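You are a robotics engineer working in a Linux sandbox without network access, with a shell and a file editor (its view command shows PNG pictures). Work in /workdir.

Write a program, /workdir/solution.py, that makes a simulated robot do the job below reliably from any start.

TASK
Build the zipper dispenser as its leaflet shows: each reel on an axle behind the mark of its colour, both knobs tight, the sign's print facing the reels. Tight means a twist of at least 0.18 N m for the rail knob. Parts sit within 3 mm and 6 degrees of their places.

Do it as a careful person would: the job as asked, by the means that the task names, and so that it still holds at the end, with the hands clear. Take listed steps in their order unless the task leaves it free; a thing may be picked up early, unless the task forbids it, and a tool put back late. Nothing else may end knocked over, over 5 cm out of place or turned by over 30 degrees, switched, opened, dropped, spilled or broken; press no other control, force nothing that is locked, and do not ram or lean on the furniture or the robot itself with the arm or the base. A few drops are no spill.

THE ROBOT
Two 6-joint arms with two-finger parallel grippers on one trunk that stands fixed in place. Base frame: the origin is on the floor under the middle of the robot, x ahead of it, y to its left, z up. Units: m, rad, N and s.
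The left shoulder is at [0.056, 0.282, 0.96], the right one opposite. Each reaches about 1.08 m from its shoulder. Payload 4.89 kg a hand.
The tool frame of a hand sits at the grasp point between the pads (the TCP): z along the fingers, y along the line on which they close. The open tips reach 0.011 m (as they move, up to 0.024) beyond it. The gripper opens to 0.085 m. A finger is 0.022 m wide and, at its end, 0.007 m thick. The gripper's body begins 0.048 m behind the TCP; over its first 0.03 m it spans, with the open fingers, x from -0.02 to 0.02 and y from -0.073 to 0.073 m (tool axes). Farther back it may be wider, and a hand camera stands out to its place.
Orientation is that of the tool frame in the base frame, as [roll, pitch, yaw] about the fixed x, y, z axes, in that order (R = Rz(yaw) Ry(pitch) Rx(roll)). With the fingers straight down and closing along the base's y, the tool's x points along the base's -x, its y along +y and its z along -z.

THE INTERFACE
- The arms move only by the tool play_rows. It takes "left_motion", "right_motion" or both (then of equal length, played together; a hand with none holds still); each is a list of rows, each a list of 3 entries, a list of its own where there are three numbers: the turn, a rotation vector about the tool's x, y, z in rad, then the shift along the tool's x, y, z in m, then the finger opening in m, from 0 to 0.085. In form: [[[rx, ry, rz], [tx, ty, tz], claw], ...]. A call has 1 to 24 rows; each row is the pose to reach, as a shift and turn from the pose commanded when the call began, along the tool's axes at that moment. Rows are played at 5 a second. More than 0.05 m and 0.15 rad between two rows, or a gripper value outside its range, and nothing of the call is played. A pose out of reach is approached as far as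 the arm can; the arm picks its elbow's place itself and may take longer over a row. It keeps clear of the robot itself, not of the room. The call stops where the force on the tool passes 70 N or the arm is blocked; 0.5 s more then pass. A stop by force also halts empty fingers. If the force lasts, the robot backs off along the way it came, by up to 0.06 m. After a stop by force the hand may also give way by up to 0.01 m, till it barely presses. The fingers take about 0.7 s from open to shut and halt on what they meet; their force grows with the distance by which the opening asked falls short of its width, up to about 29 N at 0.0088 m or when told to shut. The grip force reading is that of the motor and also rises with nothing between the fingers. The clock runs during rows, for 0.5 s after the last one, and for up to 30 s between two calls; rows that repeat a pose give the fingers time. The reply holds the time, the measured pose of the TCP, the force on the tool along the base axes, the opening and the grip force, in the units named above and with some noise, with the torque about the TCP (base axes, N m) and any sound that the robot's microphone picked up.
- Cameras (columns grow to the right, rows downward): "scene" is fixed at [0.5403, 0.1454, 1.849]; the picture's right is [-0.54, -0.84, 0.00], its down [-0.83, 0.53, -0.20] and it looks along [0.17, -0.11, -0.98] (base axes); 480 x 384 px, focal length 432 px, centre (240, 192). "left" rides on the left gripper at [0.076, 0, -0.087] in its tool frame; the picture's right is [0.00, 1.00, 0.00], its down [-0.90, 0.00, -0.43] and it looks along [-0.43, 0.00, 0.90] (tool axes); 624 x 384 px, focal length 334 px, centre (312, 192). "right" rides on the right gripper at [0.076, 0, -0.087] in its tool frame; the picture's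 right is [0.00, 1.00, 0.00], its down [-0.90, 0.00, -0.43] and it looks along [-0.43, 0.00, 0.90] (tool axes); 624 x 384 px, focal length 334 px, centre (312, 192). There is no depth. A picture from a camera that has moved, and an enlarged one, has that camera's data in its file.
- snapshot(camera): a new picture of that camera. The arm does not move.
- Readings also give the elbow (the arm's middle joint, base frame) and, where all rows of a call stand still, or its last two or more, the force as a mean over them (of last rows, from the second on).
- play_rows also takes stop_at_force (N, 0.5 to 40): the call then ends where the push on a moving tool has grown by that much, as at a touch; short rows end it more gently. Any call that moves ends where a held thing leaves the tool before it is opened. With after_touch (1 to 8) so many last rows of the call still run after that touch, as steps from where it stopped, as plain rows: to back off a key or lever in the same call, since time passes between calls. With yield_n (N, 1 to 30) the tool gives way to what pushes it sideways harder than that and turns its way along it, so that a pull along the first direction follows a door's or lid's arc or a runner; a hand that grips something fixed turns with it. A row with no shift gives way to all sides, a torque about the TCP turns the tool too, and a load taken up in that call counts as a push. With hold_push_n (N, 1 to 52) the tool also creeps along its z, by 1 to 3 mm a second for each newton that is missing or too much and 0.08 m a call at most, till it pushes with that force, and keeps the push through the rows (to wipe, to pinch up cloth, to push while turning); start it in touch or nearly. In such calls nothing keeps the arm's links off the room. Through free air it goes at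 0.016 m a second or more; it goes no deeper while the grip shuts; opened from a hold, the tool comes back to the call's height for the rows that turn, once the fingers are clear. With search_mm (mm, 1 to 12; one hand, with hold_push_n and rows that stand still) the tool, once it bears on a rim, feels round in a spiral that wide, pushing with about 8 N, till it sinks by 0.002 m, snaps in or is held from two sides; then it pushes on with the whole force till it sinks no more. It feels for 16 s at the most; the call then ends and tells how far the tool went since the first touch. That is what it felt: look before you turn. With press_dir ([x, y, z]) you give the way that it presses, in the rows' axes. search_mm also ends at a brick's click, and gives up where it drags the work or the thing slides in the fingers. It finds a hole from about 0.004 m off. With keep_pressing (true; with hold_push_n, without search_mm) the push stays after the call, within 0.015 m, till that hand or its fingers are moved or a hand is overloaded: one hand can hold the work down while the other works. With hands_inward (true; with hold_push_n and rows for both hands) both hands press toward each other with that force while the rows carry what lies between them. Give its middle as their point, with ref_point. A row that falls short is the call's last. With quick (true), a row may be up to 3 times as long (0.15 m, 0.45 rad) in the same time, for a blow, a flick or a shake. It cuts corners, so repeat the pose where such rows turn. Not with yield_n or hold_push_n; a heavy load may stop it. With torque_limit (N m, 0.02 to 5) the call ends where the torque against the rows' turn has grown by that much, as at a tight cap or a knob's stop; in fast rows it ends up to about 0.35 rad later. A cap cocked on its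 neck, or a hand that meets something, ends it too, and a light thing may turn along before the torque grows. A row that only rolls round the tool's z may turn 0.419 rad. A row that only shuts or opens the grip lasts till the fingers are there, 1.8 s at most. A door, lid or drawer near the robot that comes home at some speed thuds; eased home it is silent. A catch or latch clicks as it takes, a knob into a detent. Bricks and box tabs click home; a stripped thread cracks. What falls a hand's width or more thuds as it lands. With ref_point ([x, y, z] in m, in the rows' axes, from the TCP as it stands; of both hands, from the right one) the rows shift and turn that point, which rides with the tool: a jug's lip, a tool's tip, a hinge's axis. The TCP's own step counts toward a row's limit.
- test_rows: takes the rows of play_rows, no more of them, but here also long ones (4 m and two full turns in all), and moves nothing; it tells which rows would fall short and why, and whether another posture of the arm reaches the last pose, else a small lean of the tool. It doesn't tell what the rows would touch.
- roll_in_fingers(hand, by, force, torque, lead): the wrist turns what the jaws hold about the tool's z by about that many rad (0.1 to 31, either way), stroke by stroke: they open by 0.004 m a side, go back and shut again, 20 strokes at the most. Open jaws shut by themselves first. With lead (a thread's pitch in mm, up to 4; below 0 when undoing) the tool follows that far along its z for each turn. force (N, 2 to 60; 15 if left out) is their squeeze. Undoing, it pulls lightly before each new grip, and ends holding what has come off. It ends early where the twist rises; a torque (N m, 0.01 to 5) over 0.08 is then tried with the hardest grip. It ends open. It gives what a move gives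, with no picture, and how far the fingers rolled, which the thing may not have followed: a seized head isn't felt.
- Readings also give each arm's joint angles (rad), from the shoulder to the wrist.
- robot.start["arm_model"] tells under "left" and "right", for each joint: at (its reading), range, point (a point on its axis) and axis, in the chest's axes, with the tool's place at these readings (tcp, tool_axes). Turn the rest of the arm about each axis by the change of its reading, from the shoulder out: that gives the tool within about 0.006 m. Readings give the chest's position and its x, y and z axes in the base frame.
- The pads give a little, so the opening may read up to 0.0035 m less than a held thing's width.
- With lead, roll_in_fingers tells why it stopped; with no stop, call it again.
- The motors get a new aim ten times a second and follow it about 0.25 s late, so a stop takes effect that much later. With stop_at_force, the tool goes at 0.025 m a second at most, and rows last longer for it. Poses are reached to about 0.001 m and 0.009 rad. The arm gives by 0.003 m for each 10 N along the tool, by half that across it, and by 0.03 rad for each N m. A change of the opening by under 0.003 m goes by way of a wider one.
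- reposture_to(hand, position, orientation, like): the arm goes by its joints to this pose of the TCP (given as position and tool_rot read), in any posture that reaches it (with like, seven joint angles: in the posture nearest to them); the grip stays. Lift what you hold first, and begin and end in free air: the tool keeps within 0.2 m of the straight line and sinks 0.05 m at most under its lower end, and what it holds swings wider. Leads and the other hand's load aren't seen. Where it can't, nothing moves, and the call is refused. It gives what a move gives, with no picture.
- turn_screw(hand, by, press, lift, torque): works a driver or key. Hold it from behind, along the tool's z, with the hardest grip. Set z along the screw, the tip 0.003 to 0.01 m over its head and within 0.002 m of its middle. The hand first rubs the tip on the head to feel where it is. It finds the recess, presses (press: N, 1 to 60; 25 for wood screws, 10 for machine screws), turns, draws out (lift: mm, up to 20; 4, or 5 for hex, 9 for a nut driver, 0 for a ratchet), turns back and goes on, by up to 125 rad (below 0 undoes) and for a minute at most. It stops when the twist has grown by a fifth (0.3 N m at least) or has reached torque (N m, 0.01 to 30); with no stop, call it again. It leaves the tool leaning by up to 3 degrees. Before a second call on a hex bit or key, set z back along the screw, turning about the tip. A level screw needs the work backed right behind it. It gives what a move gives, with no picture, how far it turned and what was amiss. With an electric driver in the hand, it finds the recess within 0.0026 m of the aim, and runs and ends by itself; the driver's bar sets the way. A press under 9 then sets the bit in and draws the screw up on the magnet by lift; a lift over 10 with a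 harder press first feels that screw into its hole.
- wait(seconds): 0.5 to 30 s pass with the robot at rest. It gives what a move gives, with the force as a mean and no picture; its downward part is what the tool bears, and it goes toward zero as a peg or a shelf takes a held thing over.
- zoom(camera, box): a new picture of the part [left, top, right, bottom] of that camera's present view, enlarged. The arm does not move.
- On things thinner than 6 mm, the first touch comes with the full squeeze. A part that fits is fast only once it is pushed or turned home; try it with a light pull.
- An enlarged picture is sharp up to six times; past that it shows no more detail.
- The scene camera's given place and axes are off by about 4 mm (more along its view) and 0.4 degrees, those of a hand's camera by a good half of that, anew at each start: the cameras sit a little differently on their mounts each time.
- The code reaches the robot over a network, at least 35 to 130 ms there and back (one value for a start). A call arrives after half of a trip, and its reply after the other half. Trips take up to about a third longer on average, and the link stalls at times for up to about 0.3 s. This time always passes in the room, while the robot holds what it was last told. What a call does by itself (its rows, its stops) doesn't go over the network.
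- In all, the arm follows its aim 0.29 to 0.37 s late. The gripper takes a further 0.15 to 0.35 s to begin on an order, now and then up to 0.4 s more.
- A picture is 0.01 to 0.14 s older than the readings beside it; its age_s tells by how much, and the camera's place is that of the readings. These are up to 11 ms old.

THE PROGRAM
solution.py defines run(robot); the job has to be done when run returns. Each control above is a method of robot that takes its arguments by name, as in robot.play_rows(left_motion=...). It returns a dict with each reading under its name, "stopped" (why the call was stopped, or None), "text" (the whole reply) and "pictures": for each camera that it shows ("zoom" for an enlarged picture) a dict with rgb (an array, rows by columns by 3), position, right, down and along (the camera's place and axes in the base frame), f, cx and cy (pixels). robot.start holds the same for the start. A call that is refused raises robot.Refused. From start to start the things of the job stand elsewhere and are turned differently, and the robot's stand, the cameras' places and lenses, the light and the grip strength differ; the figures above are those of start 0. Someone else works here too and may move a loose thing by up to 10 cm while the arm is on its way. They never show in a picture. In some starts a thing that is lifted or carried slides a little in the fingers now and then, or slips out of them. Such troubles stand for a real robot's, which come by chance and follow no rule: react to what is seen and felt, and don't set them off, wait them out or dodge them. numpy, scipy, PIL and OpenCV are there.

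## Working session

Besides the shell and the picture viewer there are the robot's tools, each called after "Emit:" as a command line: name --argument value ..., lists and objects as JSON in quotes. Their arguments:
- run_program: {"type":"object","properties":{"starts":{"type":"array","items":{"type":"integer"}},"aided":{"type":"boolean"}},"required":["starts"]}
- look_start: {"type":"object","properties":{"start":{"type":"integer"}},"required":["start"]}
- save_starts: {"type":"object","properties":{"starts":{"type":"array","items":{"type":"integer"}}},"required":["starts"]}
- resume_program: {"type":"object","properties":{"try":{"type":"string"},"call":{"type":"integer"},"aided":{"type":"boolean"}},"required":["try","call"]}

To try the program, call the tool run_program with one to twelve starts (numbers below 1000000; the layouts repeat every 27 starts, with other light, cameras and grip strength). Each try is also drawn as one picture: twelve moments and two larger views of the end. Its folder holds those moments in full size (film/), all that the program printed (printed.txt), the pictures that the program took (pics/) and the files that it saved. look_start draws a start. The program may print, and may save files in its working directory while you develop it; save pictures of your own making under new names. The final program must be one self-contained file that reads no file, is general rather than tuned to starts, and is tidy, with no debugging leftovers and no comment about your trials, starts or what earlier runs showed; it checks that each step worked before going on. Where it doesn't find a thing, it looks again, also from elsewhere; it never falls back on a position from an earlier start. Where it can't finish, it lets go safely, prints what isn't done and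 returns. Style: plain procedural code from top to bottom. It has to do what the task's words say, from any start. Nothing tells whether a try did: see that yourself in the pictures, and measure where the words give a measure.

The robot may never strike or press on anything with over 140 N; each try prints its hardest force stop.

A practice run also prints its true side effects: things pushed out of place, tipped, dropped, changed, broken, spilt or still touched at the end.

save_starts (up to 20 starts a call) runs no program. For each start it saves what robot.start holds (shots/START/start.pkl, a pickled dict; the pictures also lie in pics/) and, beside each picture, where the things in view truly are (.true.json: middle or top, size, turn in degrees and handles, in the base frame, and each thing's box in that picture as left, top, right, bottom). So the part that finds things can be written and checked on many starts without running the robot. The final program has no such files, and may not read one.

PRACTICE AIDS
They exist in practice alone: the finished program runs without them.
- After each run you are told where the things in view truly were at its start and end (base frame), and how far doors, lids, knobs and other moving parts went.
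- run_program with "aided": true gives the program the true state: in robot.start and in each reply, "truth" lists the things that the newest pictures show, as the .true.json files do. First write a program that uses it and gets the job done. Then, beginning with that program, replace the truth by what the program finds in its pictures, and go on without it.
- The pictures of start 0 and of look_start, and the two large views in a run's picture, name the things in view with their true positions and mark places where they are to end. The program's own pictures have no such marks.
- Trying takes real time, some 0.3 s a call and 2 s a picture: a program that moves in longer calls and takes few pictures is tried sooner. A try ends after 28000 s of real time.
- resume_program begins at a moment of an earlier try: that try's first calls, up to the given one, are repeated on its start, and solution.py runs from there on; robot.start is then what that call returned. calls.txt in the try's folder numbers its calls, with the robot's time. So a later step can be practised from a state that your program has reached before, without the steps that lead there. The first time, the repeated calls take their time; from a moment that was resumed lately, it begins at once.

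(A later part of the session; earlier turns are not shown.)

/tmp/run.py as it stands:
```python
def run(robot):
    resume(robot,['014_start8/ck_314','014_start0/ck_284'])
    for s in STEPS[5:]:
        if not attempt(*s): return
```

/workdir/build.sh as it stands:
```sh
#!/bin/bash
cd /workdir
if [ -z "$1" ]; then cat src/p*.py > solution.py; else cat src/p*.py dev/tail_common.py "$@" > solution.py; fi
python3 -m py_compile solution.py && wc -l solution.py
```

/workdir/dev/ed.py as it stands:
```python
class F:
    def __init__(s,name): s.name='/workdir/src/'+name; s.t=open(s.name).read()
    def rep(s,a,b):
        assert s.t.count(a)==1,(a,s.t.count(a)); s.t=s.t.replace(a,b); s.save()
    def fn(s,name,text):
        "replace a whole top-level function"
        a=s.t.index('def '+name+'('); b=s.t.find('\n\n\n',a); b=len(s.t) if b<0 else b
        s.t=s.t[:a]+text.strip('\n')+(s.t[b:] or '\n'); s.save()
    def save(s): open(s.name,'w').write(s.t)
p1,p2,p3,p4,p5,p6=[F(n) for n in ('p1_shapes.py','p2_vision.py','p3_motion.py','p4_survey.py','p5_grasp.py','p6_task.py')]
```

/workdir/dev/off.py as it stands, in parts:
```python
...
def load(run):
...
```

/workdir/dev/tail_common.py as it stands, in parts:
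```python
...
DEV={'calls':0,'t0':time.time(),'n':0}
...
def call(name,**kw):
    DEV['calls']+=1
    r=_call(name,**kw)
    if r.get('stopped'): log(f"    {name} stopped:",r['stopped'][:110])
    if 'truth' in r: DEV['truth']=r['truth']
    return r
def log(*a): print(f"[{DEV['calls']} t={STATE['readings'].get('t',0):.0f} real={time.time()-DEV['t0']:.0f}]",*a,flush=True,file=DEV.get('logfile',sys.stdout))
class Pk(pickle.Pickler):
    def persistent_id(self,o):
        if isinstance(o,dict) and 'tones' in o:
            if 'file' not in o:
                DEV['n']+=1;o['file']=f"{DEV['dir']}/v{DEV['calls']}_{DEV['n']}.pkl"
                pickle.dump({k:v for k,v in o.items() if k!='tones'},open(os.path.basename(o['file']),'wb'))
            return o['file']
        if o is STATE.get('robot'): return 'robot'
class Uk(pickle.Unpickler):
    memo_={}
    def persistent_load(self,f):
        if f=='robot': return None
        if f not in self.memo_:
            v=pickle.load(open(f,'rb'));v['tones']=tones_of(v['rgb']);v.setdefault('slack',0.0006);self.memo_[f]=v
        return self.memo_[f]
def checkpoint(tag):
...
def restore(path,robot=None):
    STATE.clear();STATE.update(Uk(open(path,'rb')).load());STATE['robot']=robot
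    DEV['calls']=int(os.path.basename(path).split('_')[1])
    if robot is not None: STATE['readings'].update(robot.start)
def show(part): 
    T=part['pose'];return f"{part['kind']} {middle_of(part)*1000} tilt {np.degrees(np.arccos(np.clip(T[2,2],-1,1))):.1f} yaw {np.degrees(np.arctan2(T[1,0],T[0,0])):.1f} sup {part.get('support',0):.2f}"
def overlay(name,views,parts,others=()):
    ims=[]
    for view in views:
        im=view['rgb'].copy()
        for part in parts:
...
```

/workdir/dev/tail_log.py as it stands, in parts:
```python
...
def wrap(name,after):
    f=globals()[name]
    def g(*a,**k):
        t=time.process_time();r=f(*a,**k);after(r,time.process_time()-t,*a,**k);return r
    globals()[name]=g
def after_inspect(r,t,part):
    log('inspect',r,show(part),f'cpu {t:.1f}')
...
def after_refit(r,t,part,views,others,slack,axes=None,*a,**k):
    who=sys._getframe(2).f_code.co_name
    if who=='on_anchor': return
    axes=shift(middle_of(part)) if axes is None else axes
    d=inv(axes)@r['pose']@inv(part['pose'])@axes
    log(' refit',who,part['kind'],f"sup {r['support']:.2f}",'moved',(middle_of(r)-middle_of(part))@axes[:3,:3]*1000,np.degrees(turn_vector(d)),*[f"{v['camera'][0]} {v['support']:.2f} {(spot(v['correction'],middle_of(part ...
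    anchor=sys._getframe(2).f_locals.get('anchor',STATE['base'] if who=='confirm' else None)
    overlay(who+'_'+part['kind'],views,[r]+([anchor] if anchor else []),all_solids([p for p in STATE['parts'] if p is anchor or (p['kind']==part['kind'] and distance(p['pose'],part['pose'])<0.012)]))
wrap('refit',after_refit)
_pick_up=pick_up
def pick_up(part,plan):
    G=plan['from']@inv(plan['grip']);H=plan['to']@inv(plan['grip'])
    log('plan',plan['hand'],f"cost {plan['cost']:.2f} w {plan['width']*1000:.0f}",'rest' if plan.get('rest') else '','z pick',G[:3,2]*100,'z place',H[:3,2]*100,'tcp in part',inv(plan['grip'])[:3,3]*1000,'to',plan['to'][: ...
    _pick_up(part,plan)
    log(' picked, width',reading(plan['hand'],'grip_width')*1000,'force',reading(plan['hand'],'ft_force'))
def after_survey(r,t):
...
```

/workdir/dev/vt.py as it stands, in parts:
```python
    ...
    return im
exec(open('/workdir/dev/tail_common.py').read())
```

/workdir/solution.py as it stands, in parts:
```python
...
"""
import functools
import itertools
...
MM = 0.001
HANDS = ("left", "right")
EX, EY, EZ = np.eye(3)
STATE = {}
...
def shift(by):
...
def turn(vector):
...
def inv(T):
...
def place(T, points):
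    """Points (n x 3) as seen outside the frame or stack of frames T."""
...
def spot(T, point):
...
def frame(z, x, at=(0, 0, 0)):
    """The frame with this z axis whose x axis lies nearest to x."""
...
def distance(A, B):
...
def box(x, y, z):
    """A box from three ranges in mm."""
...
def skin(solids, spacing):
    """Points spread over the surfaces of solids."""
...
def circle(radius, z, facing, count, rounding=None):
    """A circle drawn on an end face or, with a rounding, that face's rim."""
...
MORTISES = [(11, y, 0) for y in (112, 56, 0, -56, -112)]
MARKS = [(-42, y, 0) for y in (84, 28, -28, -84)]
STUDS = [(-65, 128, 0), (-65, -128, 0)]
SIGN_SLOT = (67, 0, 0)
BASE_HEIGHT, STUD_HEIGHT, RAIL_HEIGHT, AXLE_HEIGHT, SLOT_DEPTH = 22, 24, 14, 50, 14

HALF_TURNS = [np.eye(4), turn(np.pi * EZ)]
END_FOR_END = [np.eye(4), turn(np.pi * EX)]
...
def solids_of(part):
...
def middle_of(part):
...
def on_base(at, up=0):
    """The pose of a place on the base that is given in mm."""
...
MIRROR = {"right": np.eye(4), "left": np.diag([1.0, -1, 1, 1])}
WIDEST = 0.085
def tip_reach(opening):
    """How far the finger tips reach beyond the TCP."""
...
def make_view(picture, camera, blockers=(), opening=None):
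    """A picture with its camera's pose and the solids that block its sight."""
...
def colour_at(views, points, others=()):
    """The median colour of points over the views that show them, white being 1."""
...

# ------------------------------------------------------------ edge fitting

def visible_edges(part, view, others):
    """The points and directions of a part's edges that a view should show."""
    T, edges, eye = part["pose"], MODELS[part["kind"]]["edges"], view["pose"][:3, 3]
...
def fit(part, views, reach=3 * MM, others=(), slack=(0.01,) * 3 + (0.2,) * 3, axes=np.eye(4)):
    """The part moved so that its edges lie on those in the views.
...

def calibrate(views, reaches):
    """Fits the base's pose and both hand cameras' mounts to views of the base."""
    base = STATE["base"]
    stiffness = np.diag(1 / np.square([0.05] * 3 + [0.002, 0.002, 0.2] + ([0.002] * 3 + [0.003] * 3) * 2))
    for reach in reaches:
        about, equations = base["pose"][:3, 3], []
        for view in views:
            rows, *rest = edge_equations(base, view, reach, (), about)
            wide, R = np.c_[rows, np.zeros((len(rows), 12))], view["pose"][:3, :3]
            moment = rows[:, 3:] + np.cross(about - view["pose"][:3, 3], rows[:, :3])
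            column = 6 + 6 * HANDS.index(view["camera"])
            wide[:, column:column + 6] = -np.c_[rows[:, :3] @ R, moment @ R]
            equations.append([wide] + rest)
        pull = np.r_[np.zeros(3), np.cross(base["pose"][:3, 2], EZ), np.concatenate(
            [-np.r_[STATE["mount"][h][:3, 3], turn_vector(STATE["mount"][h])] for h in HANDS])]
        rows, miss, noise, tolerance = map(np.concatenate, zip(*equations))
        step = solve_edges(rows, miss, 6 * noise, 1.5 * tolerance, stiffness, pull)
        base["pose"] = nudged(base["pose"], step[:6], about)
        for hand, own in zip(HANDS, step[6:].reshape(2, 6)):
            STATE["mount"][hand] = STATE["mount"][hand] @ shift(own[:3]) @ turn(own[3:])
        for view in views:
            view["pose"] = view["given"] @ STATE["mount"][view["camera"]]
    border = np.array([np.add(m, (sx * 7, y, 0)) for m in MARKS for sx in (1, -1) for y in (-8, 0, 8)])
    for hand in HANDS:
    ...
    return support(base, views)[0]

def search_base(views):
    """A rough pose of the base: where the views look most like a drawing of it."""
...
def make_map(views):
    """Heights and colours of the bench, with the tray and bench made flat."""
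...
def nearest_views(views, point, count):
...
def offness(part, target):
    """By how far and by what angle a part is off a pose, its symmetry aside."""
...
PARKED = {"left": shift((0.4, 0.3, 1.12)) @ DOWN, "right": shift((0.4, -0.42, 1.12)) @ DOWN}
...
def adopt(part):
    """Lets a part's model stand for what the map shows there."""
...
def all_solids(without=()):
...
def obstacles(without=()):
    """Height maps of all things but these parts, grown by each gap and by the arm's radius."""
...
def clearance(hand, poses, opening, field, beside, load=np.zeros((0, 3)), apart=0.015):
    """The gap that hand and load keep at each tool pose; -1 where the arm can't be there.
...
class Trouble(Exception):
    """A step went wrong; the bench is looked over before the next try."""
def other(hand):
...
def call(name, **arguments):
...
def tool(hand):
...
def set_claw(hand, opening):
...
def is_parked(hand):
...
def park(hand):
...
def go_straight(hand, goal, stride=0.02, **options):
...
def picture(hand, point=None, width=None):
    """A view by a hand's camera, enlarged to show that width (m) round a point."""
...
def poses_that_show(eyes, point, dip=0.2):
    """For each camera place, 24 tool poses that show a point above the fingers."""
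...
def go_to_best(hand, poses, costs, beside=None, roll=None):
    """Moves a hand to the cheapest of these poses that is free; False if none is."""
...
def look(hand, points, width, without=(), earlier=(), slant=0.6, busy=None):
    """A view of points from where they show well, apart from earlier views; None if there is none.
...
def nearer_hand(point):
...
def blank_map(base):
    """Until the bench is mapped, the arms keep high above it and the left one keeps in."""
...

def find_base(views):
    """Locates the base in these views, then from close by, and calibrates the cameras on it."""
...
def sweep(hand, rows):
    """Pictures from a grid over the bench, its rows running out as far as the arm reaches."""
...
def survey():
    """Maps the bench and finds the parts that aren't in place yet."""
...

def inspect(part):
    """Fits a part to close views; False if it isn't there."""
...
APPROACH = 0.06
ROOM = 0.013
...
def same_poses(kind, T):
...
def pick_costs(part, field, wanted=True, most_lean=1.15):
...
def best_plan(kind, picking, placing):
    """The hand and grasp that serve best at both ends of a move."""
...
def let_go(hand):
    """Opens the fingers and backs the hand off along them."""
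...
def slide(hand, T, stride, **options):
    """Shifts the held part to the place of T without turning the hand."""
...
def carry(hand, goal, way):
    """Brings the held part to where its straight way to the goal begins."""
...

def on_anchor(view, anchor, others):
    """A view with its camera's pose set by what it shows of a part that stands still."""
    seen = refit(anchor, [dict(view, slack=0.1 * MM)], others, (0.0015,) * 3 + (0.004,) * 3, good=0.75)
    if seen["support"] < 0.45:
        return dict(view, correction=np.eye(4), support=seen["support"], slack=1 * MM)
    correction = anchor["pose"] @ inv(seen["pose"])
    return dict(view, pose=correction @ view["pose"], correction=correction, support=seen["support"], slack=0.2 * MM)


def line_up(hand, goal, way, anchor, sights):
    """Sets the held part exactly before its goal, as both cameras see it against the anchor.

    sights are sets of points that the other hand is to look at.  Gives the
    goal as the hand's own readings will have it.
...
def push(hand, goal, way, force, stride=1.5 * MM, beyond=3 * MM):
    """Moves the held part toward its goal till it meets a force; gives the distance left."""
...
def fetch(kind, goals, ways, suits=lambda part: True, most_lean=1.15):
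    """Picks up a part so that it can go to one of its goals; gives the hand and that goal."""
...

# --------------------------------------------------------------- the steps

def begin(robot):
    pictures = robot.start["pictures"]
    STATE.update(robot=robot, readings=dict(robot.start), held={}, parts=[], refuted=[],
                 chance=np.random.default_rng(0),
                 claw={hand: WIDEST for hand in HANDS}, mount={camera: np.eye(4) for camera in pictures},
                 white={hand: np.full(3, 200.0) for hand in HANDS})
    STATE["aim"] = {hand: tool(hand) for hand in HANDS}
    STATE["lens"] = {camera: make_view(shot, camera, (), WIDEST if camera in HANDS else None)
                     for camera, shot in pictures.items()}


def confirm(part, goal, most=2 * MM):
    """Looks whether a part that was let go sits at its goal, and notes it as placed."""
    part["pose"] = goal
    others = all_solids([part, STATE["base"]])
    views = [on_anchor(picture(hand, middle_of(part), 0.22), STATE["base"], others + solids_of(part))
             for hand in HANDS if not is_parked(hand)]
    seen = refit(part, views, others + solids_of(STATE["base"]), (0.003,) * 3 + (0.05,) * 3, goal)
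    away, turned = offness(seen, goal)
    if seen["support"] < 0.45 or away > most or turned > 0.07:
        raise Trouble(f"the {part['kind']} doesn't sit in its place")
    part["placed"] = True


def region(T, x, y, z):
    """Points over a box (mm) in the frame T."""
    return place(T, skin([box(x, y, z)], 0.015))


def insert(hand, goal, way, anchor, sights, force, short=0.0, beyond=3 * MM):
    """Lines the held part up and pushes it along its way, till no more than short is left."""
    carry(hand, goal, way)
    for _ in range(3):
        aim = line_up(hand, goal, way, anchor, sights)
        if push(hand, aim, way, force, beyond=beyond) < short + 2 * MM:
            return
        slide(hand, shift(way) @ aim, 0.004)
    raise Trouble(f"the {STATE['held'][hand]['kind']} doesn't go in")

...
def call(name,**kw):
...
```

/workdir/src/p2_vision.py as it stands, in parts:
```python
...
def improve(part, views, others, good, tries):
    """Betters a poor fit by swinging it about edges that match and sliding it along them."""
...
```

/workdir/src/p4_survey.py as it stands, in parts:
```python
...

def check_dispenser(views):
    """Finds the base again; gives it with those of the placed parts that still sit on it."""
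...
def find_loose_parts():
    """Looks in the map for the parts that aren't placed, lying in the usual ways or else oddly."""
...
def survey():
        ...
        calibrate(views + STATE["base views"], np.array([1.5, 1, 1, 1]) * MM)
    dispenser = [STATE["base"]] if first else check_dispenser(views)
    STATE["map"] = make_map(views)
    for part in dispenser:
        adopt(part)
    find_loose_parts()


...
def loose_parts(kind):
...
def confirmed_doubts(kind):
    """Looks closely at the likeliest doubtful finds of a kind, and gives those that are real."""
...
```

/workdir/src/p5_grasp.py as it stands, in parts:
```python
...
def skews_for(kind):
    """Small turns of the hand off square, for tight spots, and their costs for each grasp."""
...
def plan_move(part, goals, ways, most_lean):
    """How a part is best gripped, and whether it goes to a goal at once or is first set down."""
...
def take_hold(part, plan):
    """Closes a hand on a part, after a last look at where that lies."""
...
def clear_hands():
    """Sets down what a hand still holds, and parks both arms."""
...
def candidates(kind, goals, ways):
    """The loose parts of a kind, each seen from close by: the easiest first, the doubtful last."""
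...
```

```bash
cd /workdir && cat > /tmp/e.py <<'EOF'
exec(open('/workdir/dev/ed.py').read())
import re
# move refit/on_anchor to the survey part
def cut(F,name):
    a=F.t.index('def '+name+'('); b=F.t.find('\n\n\n',a); s=F.t[a:b]; F.t=F.t[:a]+F.t[b+3:]; F.save(); return s
refit=cut(p5,'refit'); cut(p5,'on_anchor'); cut(p5,'sits_at')
p2.rep('def calibrate(',refit+'''


def on_anchor(view, anchor, others):
    """A view with its camera's pose set by what it shows of a part that stands still."""
    seen = refit(anchor, [dict(view, slack=0.1 * MM)], others, (0.0015,) * 3 + (0.004,) * 3, good=0.75)
    if seen["support"] < 0.45:
        return dict(view, correction=np.eye(4), support=seen["support"], slack=1 * MM)
    correction = anchor["pose"] @ inv(seen["pose"])
    return dict(view, pose=correction @ view["pose"], correction=correction, support=seen["support"], slack=0.2 * MM)


def calibrate(''')
p4.fn('check_dispenser','''
def follow_base(views):
    """Finds the base again, and moves the parts on it along."""
    base, placed = STATE["base"], STATE["placed"].values()
    for moved_far in (False, True):
        guess = dict(base, pose=search_base(views)[1]) if moved_far else base
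        on_top = [solid for part in placed for solid in solids_of(dict(part, pose=guess["pose"] @ part["seat"]))]
        near = nearest_views(views, guess["pose"][:3, 3], 8)
        seen = refit(guess, near, on_top, (0.005, 0.005, 0.0005, 0.001, 0.001, 0.03)) if near else None
        if seen and seen["support"] > 0.45:
            base["pose"] = seen["pose"]
            for part in placed:
                part["pose"] = base["pose"] @ part["seat"]
            return
    raise Trouble("the base is not to be seen")


def close_views(part, count, earlier=()):
    """Views of a part from several sides."""
    hand, points = nearer_hand(middle_of(part)), skin(solids_of(part), 0.012)
    points = points[points[:, 2] >= middle_of(part)[2]]
    points = points[::len(points) // 60 + 1]
    width, views = 0.05 + 1.7 * np.ptp(points, axis=0).max(), list(earlier)
    for _ in range(count):
        view = look(hand, points, width, [part], views) or look(other(hand), points, width, [part], views)
        views += [view] if view else []
    return views


def inspect(part):
    """Fits a part to close views; False if it isn't there."""
    others, views, best = all_solids([part]), [], dict(part, support=0)
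    for count in (2, 1):
        if best["support"] < 0.6:
            views = close_views(part, count, views)
        if best["support"] < 0.6 and views:
            best = improve(refit(part, views, others, (0.004,) * 3 + (0.1,) * 3, good=0.7), views, others, 0.7, 40)
    if best["support"] < 0.5:
        STATE["refuted"].append((part["kind"], middle_of(part)))
        return False
    # A knob's lean and a rail's roll show poorly, so these are taken to stand level.
    if part["kind"] in ("knob", "rail") and abs(best["pose"][2, 2]) > 0.98:
        along = best["pose"][:3, 1] if part["kind"] == "rail" else EY
        level = frame(np.cross(np.cross(along, EZ), along), np.cross(along, EZ), middle_of(best))
        slack = (0.003,) * 3 + ((0.02, 0.005, 0.02) if part["kind"] == "rail" else (1e-4,) * 3)
        best = fit(dict(best, pose=level @ shift(-0.01 * EZ)), views, 2 * MM, others, slack, level)
    part.update(best, views=views)
    return True


def against_base(views):
    return [on_anchor(view, STATE["base"], all_solids([STATE["base"]])) for view in views]


def is_seated(part, views):
    """Whether a part sits in its place on the base, as these views show or else closer ones."""
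    for closer in (False, True):
        views = against_base(close_views(part, 3)) if closer else views
        if views:
            seen = refit(part, views, all_solids([part]), (0.003,) * 3 + (0.02,) * 3, part["pose"])
            away, turned = offness(seen, part["pose"])
            if seen["support"] > 0.45 and away < 2.6 * MM and turned < 0.08:
                return True
    return False


def check_placed(views):
    """Strikes off the parts that no longer sit in their places."""
    for step, part in list(STATE["placed"].items()):
        if not is_seated(part, nearest_views(views, middle_of(part), 8)):
            del STATE["placed"][step]
            STATE["parts"] = [rest for rest in STATE["parts"] if rest is not part]
''')
a=p4.t.rindex('def inspect('); b=p4.t.find('\n\n\n',a); p4.t=p4.t[:a]+p4.t[b+3:]; p4.save()
p4.rep('''    dispenser = [STATE["base"]] if first else check_dispenser(views)
    STATE["map"] = make_map(views)
    for part in dispenser:
        adopt(part)
    find_loose_parts()
''','''    else:
        follow_base(views)
    STATE["map"] = make_map(views)
    for part in [STATE["base"], *STATE["placed"].values()]:
        adopt(part)
    check_placed(views)
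    find_loose_parts()
''')
p6.t='''

# --------------------------------------------------------------- the steps

def region(T, x, y, z):
    """Points over a box (mm) in the frame T."""
    return place(T, skin([box(x, y, z)], 0.015))


def insert(hand, goal, way, anchor, sights, force, short=2 * MM, beyond=3 * MM):
    """Lines the held part up and pushes it along its way, till no more than short is left."""
    carry(hand, goal, way)
    for _ in range(4):
        aim = line_up(hand, goal, way, anchor, sights)
        if push(hand, aim, way, force, beyond=beyond) < short:
            return
        slide(hand, shift(way) @ aim, 0.004)
    raise Trouble(f"the {STATE['held'][hand]['kind']} doesn't go in")


def leave_seated(hand, goal):
    """Lets go of a part and makes sure that it sits at its goal; gives that part."""
    part = STATE["held"][hand]
    let_go(hand)
    part["pose"] = goal
    views = [picture(either, middle_of(part), 0.22) for either in HANDS if not is_parked(either)]
    if not is_seated(part, against_base(views)):
        raise Trouble(f"the {part['kind']} doesn't sit in its place")
    part["seat"] = inv(STATE["base"]["pose"]) @ goal
    return part


def fit_upright(mortise):
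    goals, way = same_poses("upright", on_base(mortise)), 0.022 * EZ
    hand, goal = fetch(candidates("upright", goals, way), goals, way)
    insert(hand, goal, way, STATE["base"], [region(goal, (-18, 18), (-7, 7), (4, 50))], 15, beyond=6 * MM)
    return leave_seated(hand, goal)


def fit_rail(middle):
    goals, way = same_poses("rail", on_base(middle)), (STUD_HEIGHT + 6) * MM * EZ
    hand, goal = fetch(candidates("rail", goals, way), goals, way)
    ends = [region(on_base(stud), (-9, 9), (-13, 13), (15, 46)) for stud in STUDS]
    insert(hand, goal, way, STATE["base"], ends, 5)
    return leave_seated(hand, goal)


def fit_knob(stud):
    goals, way = same_poses("knob", on_base(stud, RAIL_HEIGHT)), (STUD_HEIGHT - RAIL_HEIGHT + 7) * MM * EZ
    begun = [knob for knob in loose_parts("knob") if distance(knob["pose"], goals[0]) < 0.012 and inspect(knob)]
    if begun:
        picking = pick_costs(begun[0], obstacles(begun), most_lean=0.05)
        plan = best_plan("knob", picking, picking)
        hand, goal = plan["hand"], goals[0]
        take_hold(begun[0], plan)
    else:
        hand, goal = fetch(candidates("knob", goals, way), goals, way, most_lean=0.05)
        insert(hand, goal, way, STATE["base"], [region(goal, (-13, 13), (-13, 13), (3, 22))], 4, 7.5 * MM)
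    for _ in range(6):
        stopped = call("roll_in_fingers", hand=hand, by=25, force=20, torque=KNOB_TORQUE, lead=1.0)["stopped"]
        STATE["aim"][hand] = tool(hand)
        if stopped and "torque asked for" in stopped:
            return leave_seated(hand, goal)
    let_go(hand)
    raise Trouble("the knob doesn't get tight")


def hue(colour):
    return np.nan_to_num((colour + 0.03) / (colour + 0.03).sum(), nan=1 / 3)


def tape_hue(reel):
    rings = ((42.5, 8), (42.5, -8), (33, 13.5), (33, -13.5))
    points = place(reel["pose"], np.vstack([circle(*ring, 1, 48)[:, :3] for ring in rings]))
    return hue(colour_at(reel["views"], points[points[:, 2] >= np.percentile(points[:, 2], 80)], solids_of(reel)))


def reel_for(mark):
    """The loose reel that goes behind a mark, when each free mark gets the reel most like it."""
    marks = [free for free in MARKS if (fit_reel, free) not in STATE["placed"]]
    reels = loose_parts("reel")
    reels += itertools.islice(confirmed_doubts("reel"), max(len(marks) - len(reels), 0))
    if len(reels) < len(marks):
        raise Trouble("a reel is not to be seen")
    unlike = np.array([[np.sum((tape - STATE["hues"][free]) ** 2) for free in marks] for tape in map(tape_hue, reels)])
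    order = min(itertools.permutations(range(len(reels)), len(marks)),
                key=lambda order: unlike[order, range(len(marks))].sum())
    return reels[order[marks.index(mark)]]


def axle_in(reel):
    """How far along its bore a reel's views show an axle; None if they show none."""
    slack, others = (3e-4, 3e-4, 0.003, 0.01, 0.01, 0.01), all_solids()
    fits = [fit({"kind": "axle", "pose": reel["pose"] @ shift(z * EZ)}, reel["views"], 2 * MM, others, slack, reel["pose"])
            for z in np.arange(-0.016, 0.017, 0.004)]
    best = max(fits, key=lambda axle: axle["support"])
    return spot(inv(reel["pose"]), middle_of(best))[2] if best["support"] > 0.45 else None


def thread_axle(reel):
    """Pushes an axle through a reel's bore."""
    goals, length = same_poses("axle", reel["pose"]), 0.043
    ways = length * goals[:, :3, 2]
    hand, goal = fetch(candidates("axle", goals, ways), goals, ways)
    axle = STATE["held"][hand]
    STATE["threaded"] = True
    insert(hand, goal, length * goal[:3, 2], reel, [region(goal, (-8, 8), (-8, 8), (14, 40))], 2.5, 4 * MM, -1 * MM)
    let_go(hand)
    STATE["parts"] = [part for part in STATE["parts"] if part is not axle]


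def centre_axle(reel, offset):
    """Pinches the axle's ends, so that it stands out alike on both sides of the reel."""
    middle, axis = middle_of(reel), reel["pose"][:3, 2]
    ways = [spot(turn(a * axis), -EZ) for a in np.radians(np.arange(-45, 46, 15))]
    pinches = np.array([frame(z, np.cross(side * axis, z), middle + (4 * MM - tip_reach(AXLE_LENGTH)) * z)
                        for z in ways for side in (1, -1)])
    hand, opening = nearer_hand(middle), min(AXLE_LENGTH + ROOM + 2 * abs(offset), WIDEST)
    park(other(hand))
    set_claw(hand, opening)
    free = clearance(hand, pinches, opening, obstacles([reel]), [PARKED[other(hand)]]) >= 2 * MM
    if not go_to_best(hand, pinches[free] @ shift(-APPROACH * EZ), 3 * (1 + pinches[free, 2, 2])):
        raise Trouble("there is no way to the axle's ends")
    over = STATE["aim"][hand]
    stopped = go_straight(hand, over @ shift(APPROACH * EZ), 0.005, stop_at_force=3)
    width = opening if stopped else set_claw(hand, AXLE_LENGTH - 4 * MM)
    set_claw(hand, opening)
    go_straight(hand, over)
    if abs(width - AXLE_LENGTH) > 2.5 * MM:
        raise Trouble("the axle isn't felt in the reel")


def fit_reel(mark):
    seat = on_base((MORTISES[0][0], mark[1], 0), AXLE_HEIGHT) @ turn(np.pi / 2 * EX)
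    goals, way = same_poses("reel", seat), 0.028 * EZ
    reel = reel_for(mark)
    if not inspect(reel):
        raise Trouble("the reel isn't where it was")
    offset = axle_in(reel) if STATE["threaded"] else None
    if offset is None:
        thread_axle(reel)
        if not inspect(reel):
            raise Trouble("the reel didn't stay in its cradle")
        offset = axle_in(reel) or 0
    centre_axle(reel, offset)
    hand, goal = fetch([reel], goals, way)
    insert(hand, goal, way, STATE["base"], [region(seat, (-8, 8), (18, 36), (-25, 25))], 3)
    leave_seated(hand, goal)
    STATE["threaded"] = False
    return reel


def print_forward(sign):
    """The sign, its pose turned so that the printed side, with its blue band on top, is toward -x."""
    band = np.array([(-3, y, z) for y in range(-72, 73, 12) for z in (110, 125, 144)]) * MM
    middle = shift(0.075 * EZ)
    poses = [sign["pose"] @ middle @ turn(np.pi * axis) @ inv(middle) for axis in (0 * EZ, EX, EY, EZ)]
    views = sign["views"] + nearest_views(STATE["map"]["views"], middle_of(sign), 12)
    hues = np.array([hue(colour_at(views, place(T, band), solids_of(sign))) for T in poses])
    sign["pose"] = poses[np.argmax(hues[:, 2] - hues[:, 0])]
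    return sign


def fit_sign(slot):
    goals, way = on_base(slot, -SLOT_DEPTH)[None], (SLOT_DEPTH + 6) * MM * EZ
    hand, goal = fetch(map(print_forward, candidates("sign", goals, way)), goals, way, most_lean=1.45)
    corners = [region(goal, (-3, 3), (y - 8, y + 8), (SLOT_DEPTH + 2, SLOT_DEPTH + 25)) for y in (76, -76)]
    insert(hand, goal, way, STATE["base"], corners, 5, beyond=8 * MM)
    return leave_seated(hand, goal)


# ----------------------------------------------------------------- the job

STEPS = {(step, at): f"{name} {number}" if len(places) > 1 else name
         for step, name, places in ((fit_upright, "upright", MORTISES), (fit_rail, "rail", [RAIL_MIDDLE]),
                                    (fit_knob, "knob", STUDS), (fit_reel, "reel", MARKS),
                                    (fit_sign, "sign", [SIGN_SLOT]))
         for number, at in enumerate(places, 1)}
MOST_TRIES = 5


def begin(robot):
    pictures = robot.start["pictures"]
    STATE.update(robot=robot, readings=dict(robot.start), held={}, parts=[], placed={}, refuted=[], threaded=False,
                 chance=np.random.default_rng(0), claw={hand: WIDEST for hand in HANDS},
                 mount={camera: np.eye(4) for camera in pictures},
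                 white={hand: np.full(3, 200.0) for hand in HANDS})
    STATE["aim"] = {hand: tool(hand) for hand in HANDS}
    STATE["lens"] = {camera: make_view(shot, camera, (), WIDEST if camera in HANDS else None)
                     for camera, shot in pictures.items()}


def build():
    """Takes the steps that are left, in the leaflet's order, and looks the result over."""
    if "hues" not in STATE:
        find_base()
    clear_hands()
    survey()
    for step, at in STEPS:
        if (step, at) not in STATE["placed"]:
            STATE["placed"][step, at] = step(at)
    clear_hands()
    views = sweep("right", [-0.09]) + sweep("left", [0.09])
    follow_base(views)
    check_placed(views)


def run(robot):
    begin(robot)
    tries = collections.Counter()
    while len(STATE["placed"]) < len(STEPS) and max(tries.values(), default=0) < MOST_TRIES:
        try:
            build()
        except (Trouble, robot.Refused) as trouble:
            print(f"Looking the bench over again: {trouble}")
        tries[len(STATE["placed"])] += 1
    try:
        clear_hands()
    except (Trouble, robot.Refused) as trouble:
        print(f"The hands aren't clear: {trouble}")
    left = [name for step, name in STEPS.items() if step not in STATE["placed"]]
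    print("Not done: " + ", ".join(left) if left else "The dispenser is built.")
'''
p6.save()
p1.rep("import functools","import collections\nimport functools")
p1.rep("SIGN_SLOT = (67, 0, 0)","RAIL_MIDDLE, SIGN_SLOT = (-65, 0, 0), (67, 0, 0)")
p1.rep("SLOT_DEPTH = 22, 24, 14, 50, 14\n","SLOT_DEPTH = 22, 24, 14, 50, 14\nAXLE_LENGTH, KNOB_TORQUE = 49 * MM, 0.28\n")
p4.fn('find_base','''
def views_from_above():
    """Wide views of the bench from high up, for when the base hasn't been seen."""
    views = [make_view(call("snapshot", camera="scene")["pictures"]["scene"], "scene")]
    for hand in HANDS:
        for y in STATE["chance"].uniform(-0.1, 0.1) + np.array([-0.3, -0.05]):
            eye, middle = spot(MIRROR[hand], (0.55, y, 1.25)), spot(MIRROR[hand], (0.8, y, 0.75))
            if go_to_best(hand, poses_that_show([eye], middle), 0):
                views.append(picture(hand))
        park(hand)
    return views


def find_base():
    """Locates the base, calibrates the cameras on it from close by, and reads its colour marks."""
    score, T = search_base(views_from_above() if "map" in STATE else list(STATE["lens"].values()))
    middle = T[:3, 3] if score > 0.3 else np.array([0.8, 0, 0.86])
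    blank_map(middle)
    if score <= 0.3:
        raise Trouble("the base is not to be seen")
    STATE["base"], views = {"kind": "base", "pose": T}, []
    for hand in HANDS:
        STATE["mount"][hand] = np.eye(4)
        for eye, roll in (((-0.2, -0.05, 0.28), 0), ((-0.05, -0.2, 0.28), -1.5), ((-0.02, -0.05, 0.33), -2.8),
                          ((-0.12, -0.12, 0.3), 1.5), ((0, -0.1, 0.32), 2.8), ((-0.2, 0.08, 0.28), 0.5)):
            eyes = middle + np.outer((1, 1.15), spot(MIRROR[hand], eye))
            if go_to_best(hand, poses_that_show(eyes, middle), np.array([[0], [0.2]]), roll=roll):
                views.append(picture(hand, middle, 0.42))
        park(hand)
    if len(views) < 6 or calibrate(views, np.array([8, 8, 6, 5, 4, 3, 2, 1.5, 1, 1]) * MM) < 0.5:
        raise Trouble("the base doesn't show clearly")
    field = np.array([(x, y, 0) for x in (-2, 0, 2) for y in (-8, -4, 0, 4, 8)]) * MM
    STATE["hues"] = {mark: hue(colour_at(views, place(on_base(mark), field))) for mark in MARKS}
    STATE["base views"] = views
''')
h=cut(p6,'hue')
p2.rep('''

# ------------------------------------------------------------ edge fitting''','\n\n'+h+'''


# ------------------------------------------------------------ edge fitting''')
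EOF
python3 /tmp/e.py; ./build.sh; python3 -m pyflakes solution.py 2>&1 | head
```

```text
2001 solution.py
python3.13: No module named pyflakes
```

```bash
cd /workdir && cat > /tmp/e.py <<'EOF'
t=open('/workdir/dev/tail_common.py').read()
t=t.replace("        if o is STATE.get('robot'): return 'robot'\n","        if o is STATE.get('robot'): return 'robot'\n        if callable(o) and getattr(o,'__name__','').startswith('fit_'): return 'fn:'+o.__name__\n")
t=t.replace("        if f=='robot': return None\n","        if f=='robot': return None\n        if f.startswith('fn:'): return globals()[f[3:]]\n")
t=t.replace("""    DEV['calls']=int(os.path.basename(path).split('_')[1])
""","""    DEV['calls']=int(os.path.basename(path).split('_')[1])
    if 'placed' not in STATE:
        STATE['placed']={};STATE['threaded']=False;STATE['hues']=dict(zip(MARKS,STATE['hues']))
        for p in STATE['parts']:
            if p.get('placed'):
                p['seat']=inv(STATE['base']['pose'])@p['pose']
                k=min([k for k in STEPS if k[0].__name__=='fit_'+p['kind']],key=lambda k:abs(k[1][1]*MM-p['seat'][1,3]));STATE['placed'][k]=p
""")
t=t.replace("""    if 'truth' in r: DEV['truth']=r['truth']
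""","""    if 'truth' in r: DEV['truth']=r['truth']
    for line in r.get('text','').split('\\n'):
        if line.startswith(('sound','heard')) or 'microphone' in line: log('    SOUND',line[:150])
""")
open('/workdir/dev/tail_common.py','w').write(t)
t=open('/workdir/dev/tail_log.py').read()
t=t.replace("    globals()[name]=g\n","    g.__name__=name;globals()[name]=g\n")
t=t.replace("if who=='on_anchor': return","if who=='on_anchor' or who=='inspect': return")
t=t.replace("STATE['base'] if who=='confirm' else None)","STATE['base'] if who=='is_seated' else None)")
t=t.replace("    overlay(who+'_'+part['kind'],views,","    if len(views)<=4: overlay(who+'_'+part['kind'],views,")
t=t.replace("""_pick_up=pick_up
def pick_up(part,plan):""","""_take_hold=take_hold
def take_hold(part,plan):""").replace("    _pick_up(part,plan)\n","    _take_hold(part,plan)\n")
t=t.replace("'to',plan['to'][:3,3]*1000)","'to',plan['to'][:3,3]*1000,'skew %.0f'%np.degrees(offness(part,plan['from'])[1]))")
t+='''def after_axle_in(r,t,reel): log('  axle_in',r)
wrap('axle_in',after_axle_in)
def after_plan(r,t,part,*a): log(f'  plan_move cost {r["cost"]:.2f} cpu {t:.0f}')
wrap('plan_move',after_plan)
def after_claw(r,t,hand,o):
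    if sys._getframe(2).f_code.co_name=='centre_axle': log('  pinch',o*1000,r*1000)
wrap('set_claw',after_claw)
def after_seated(r,t,part,views):
    if not r: log('  NOT SEATED',show(part))
wrap('is_seated',after_seated)
class Trouble(Exception):
    def __init__(s,m):
        super().__init__(m);log('TROUBLE',m)
def before(name):
    f=globals()[name]
    def g(*a):
        log('=====',name,a);checkpoint(name[4:] if a else name);return f(*a)
    g.__name__=name;globals()[name]=g
for n in ('fit_upright','fit_rail','fit_knob','fit_reel','fit_sign','clear_hands'): before(n)
STEPS={(globals()[f.__name__],at):name for (f,at),name in STEPS.items()}
_run=run
def run(robot):
    import traceback
    try: _run(robot)
    except Exception: log(traceback.format_exc());print(traceback.format_exc()[-600:])
    log('END',len(STATE['placed']))
def resume_from(paths,skip=True):
    "makes run() go on from the checkpoint that suits the start"
    import glob
    def begin(robot):
        best=None
        for p in paths:
            p=glob.glob('/workdir/runs/'+p+'*.pkl')[0]
            r=Uk(open(p,'rb')).load()['readings']
            d=abs(r['t']-robot.start['t'])/100+sum(np.linalg.norm(np.subtract(r[h+'_position'],robot.start[h+'_position'])) for h in HANDS)
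            if best is None or d<best[0]: best=(d,p)
        Uk.memo_.clear();restore(best[1],robot);log('resumed',best)
    globals()['begin']=begin
    for name in ('survey','clear_hands') if skip else ():
        def once(name=name,f=globals()[name]): globals()[name]=f
        globals()[name]=once
'''
open('/workdir/dev/tail_log.py','w').write(t)
EOF
python3 /tmp/e.py; cat > /tmp/t.py <<'EOF'
exec(open('/workdir/dev/vt.py').read())
t=time.time();skews_for('upright');print(time.time()-t)
def shw(plan,part):
    if np.isinf(plan['cost']): return print('   inf')
    G=plan['from']@inv(plan['grip']);H=plan['to']@inv(plan['grip'])
    print('  ',plan['hand'],f"cost {plan['cost']:.2f} w {plan['width']*1000:.0f}",'rest' if plan.get('rest') else '','z pick',G[:3,2]*100,'z place',H[:3,2]*100,'tcp in part',inv(plan['grip'])[:3,3]*1000,'to',plan['to'][:3,3]*1000,plan['to'][:3,2],'skew %.0f'%np.degrees(offness(part,plan['from'])[1]))
for s,ck in ((0,284),(1,286),(2,266)):
    restore(f'runs/014_start{s}/ck_{ck}_upright.pkl')
    for p in loose_parts('upright'):
        goals,way=same_poses("upright", on_base(MORTISES[4])), 0.022 * EZ
        print('start',s,show(p))
        for _ in range(3):
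            t=time.time();plan=plan_move(p,goals,way,1.15);shw(plan,p);print('    cpu',time.time()-t)
            if not plan.get('rest') or np.isinf(plan['cost']): break
            p['pose']=plan['to']
restore('runs/014_start1/ck_286_upright.pkl')
p=loose_parts('sign')[0];p['pose']=shift((0.9395,-0.2974,0.753))@turn(0.1*EY)
STATE['parts']=[q for q in STATE['parts'] if q['kind']!='upright' or 'seat' in q]
t=time.time();plan=plan_move(p,on_base(SIGN_SLOT, -SLOT_DEPTH)[None], (SLOT_DEPTH + 6) * MM * EZ,1.45);shw(plan,p);print(time.time()-t)
restore('runs/015_start8/ck_518_stuck.pkl')
for p in STATE['parts']:
    if p['kind']=='reel' and len(p['views'])<4:
        if 'seat' in p: p['pose']=shift((0.744,0.2969,0.7918))@turn(np.pi/2*EX);p['pose']=fit(p,p['views'])['pose']
        slack, others = (3e-4, 3e-4, 0.003, 0.01, 0.01, 0.01), all_solids()
        fits = [fit({"kind": "axle", "pose": p["pose"] @ shift(z * EZ)}, p["views"], 2 * MM, others, slack, p["pose"]) for z in np.arange(-0.016, 0.017, 0.004)]
        print(show(p),axle_in(p),[round(f['support'],2) for f in fits])
EOF
python3 /tmp/t.py
```

```text
14.267422199249268
start 0 upright [936.6 -91.2 775.2] tilt 0.2 yaw 72.4 sup 0.82
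   right cost 2.83 w 50  z pick [ 10.8  10.6 -98.8] z place [  -0.1    0.  -100. ] tcp in part [ 0.   0.  63.4] to [813.5 -39.8 771. ] [ 0. -0.  1.] skew 18
    cpu 1.143094539642334
start 1 upright [1034.7 -314.3  777. ] tilt 0.1 yaw -121.5 sup 0.72
   right cost 3.45 w 24  z pick [ 26.2  42.5 -86.7] z place [ 49.9   0.  -86.6] tcp in part [ 5.3 -0.  65.2] to [ 863.4 -139.7  771.3] [ 0. -0.  1.] skew 16
    cpu 0.6973044872283936
start 2 upright [ 955.8 -197.   776.9] tilt 0.1 yaw 103.5 sup 0.78
   right cost 2.00 w 50  z pick [ 25.1   6.1 -96.6] z place [ -0.   25.9 -96.6] tcp in part [ 0.   3.5 69. ] to [813.7 -40.2 771.6] [ 0. -0.  1.] skew 0
    cpu 0.26283979415893555
start 2 upright [961.4 -44.9 751.6] tilt 89.9 yaw 86.8 sup 0.71
   right cost 12.52 w 50 rest z pick [ 49.8  -8.4 -86.3] z place [ 50.   -0.  -86.6] tcp in part [ 0.  18.6  5.3] to [ 788.7 -403.2  754. ] [ 1. -0.  0.] skew 8
    cpu 4.974883556365967
   right cost 2.46 w 50  z pick [-42.3  -0.  -90.6] z place [  0.   86.6 -50. ] tcp in part [ 0.  15.1 42.7] to [813.7 -40.2 771.6] [ 0. -0.  1.] skew 5
    cpu 5.89636754989624
   right cost 2.80 w 5  z pick [  3.1  41.9 -90.7] z place [ -0.1  50.  -86.6] tcp in part [ -0.   -7.5 148. ] to [919.4 -27.7 757.2] [ 0. -0.  1.] skew 9
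1.05344557762146
reel [744.6 416.5 791.9] tilt 90.0 yaw 0.0 sup 0.87 None [np.float64(0.04), np.float64(0.19), np.float64(0.33), np.float64(0.22), np.float64(0.13), np.float64(0.17), np.float64(0.3), np.float64(0.15), np.float64(0.18)]
reel [744.  296.9 791.8] tilt 90.3 yaw -0.0 sup 0.86 -1.092533771118731e-06 [np.float64(0.34), np.float64(0.3), np.float64(0.28), np.float64(0.34), np.float64(0.6), np.float64(0.44), np.float64(0.22), np.float64(0.16), np.float64(0.18)]
```

```bash
cd /workdir && echo "MOST_TRIES=3" > /tmp/run.py && ./build.sh dev/tail_log.py /tmp/run.py
```

```text
2141 solution.py
```

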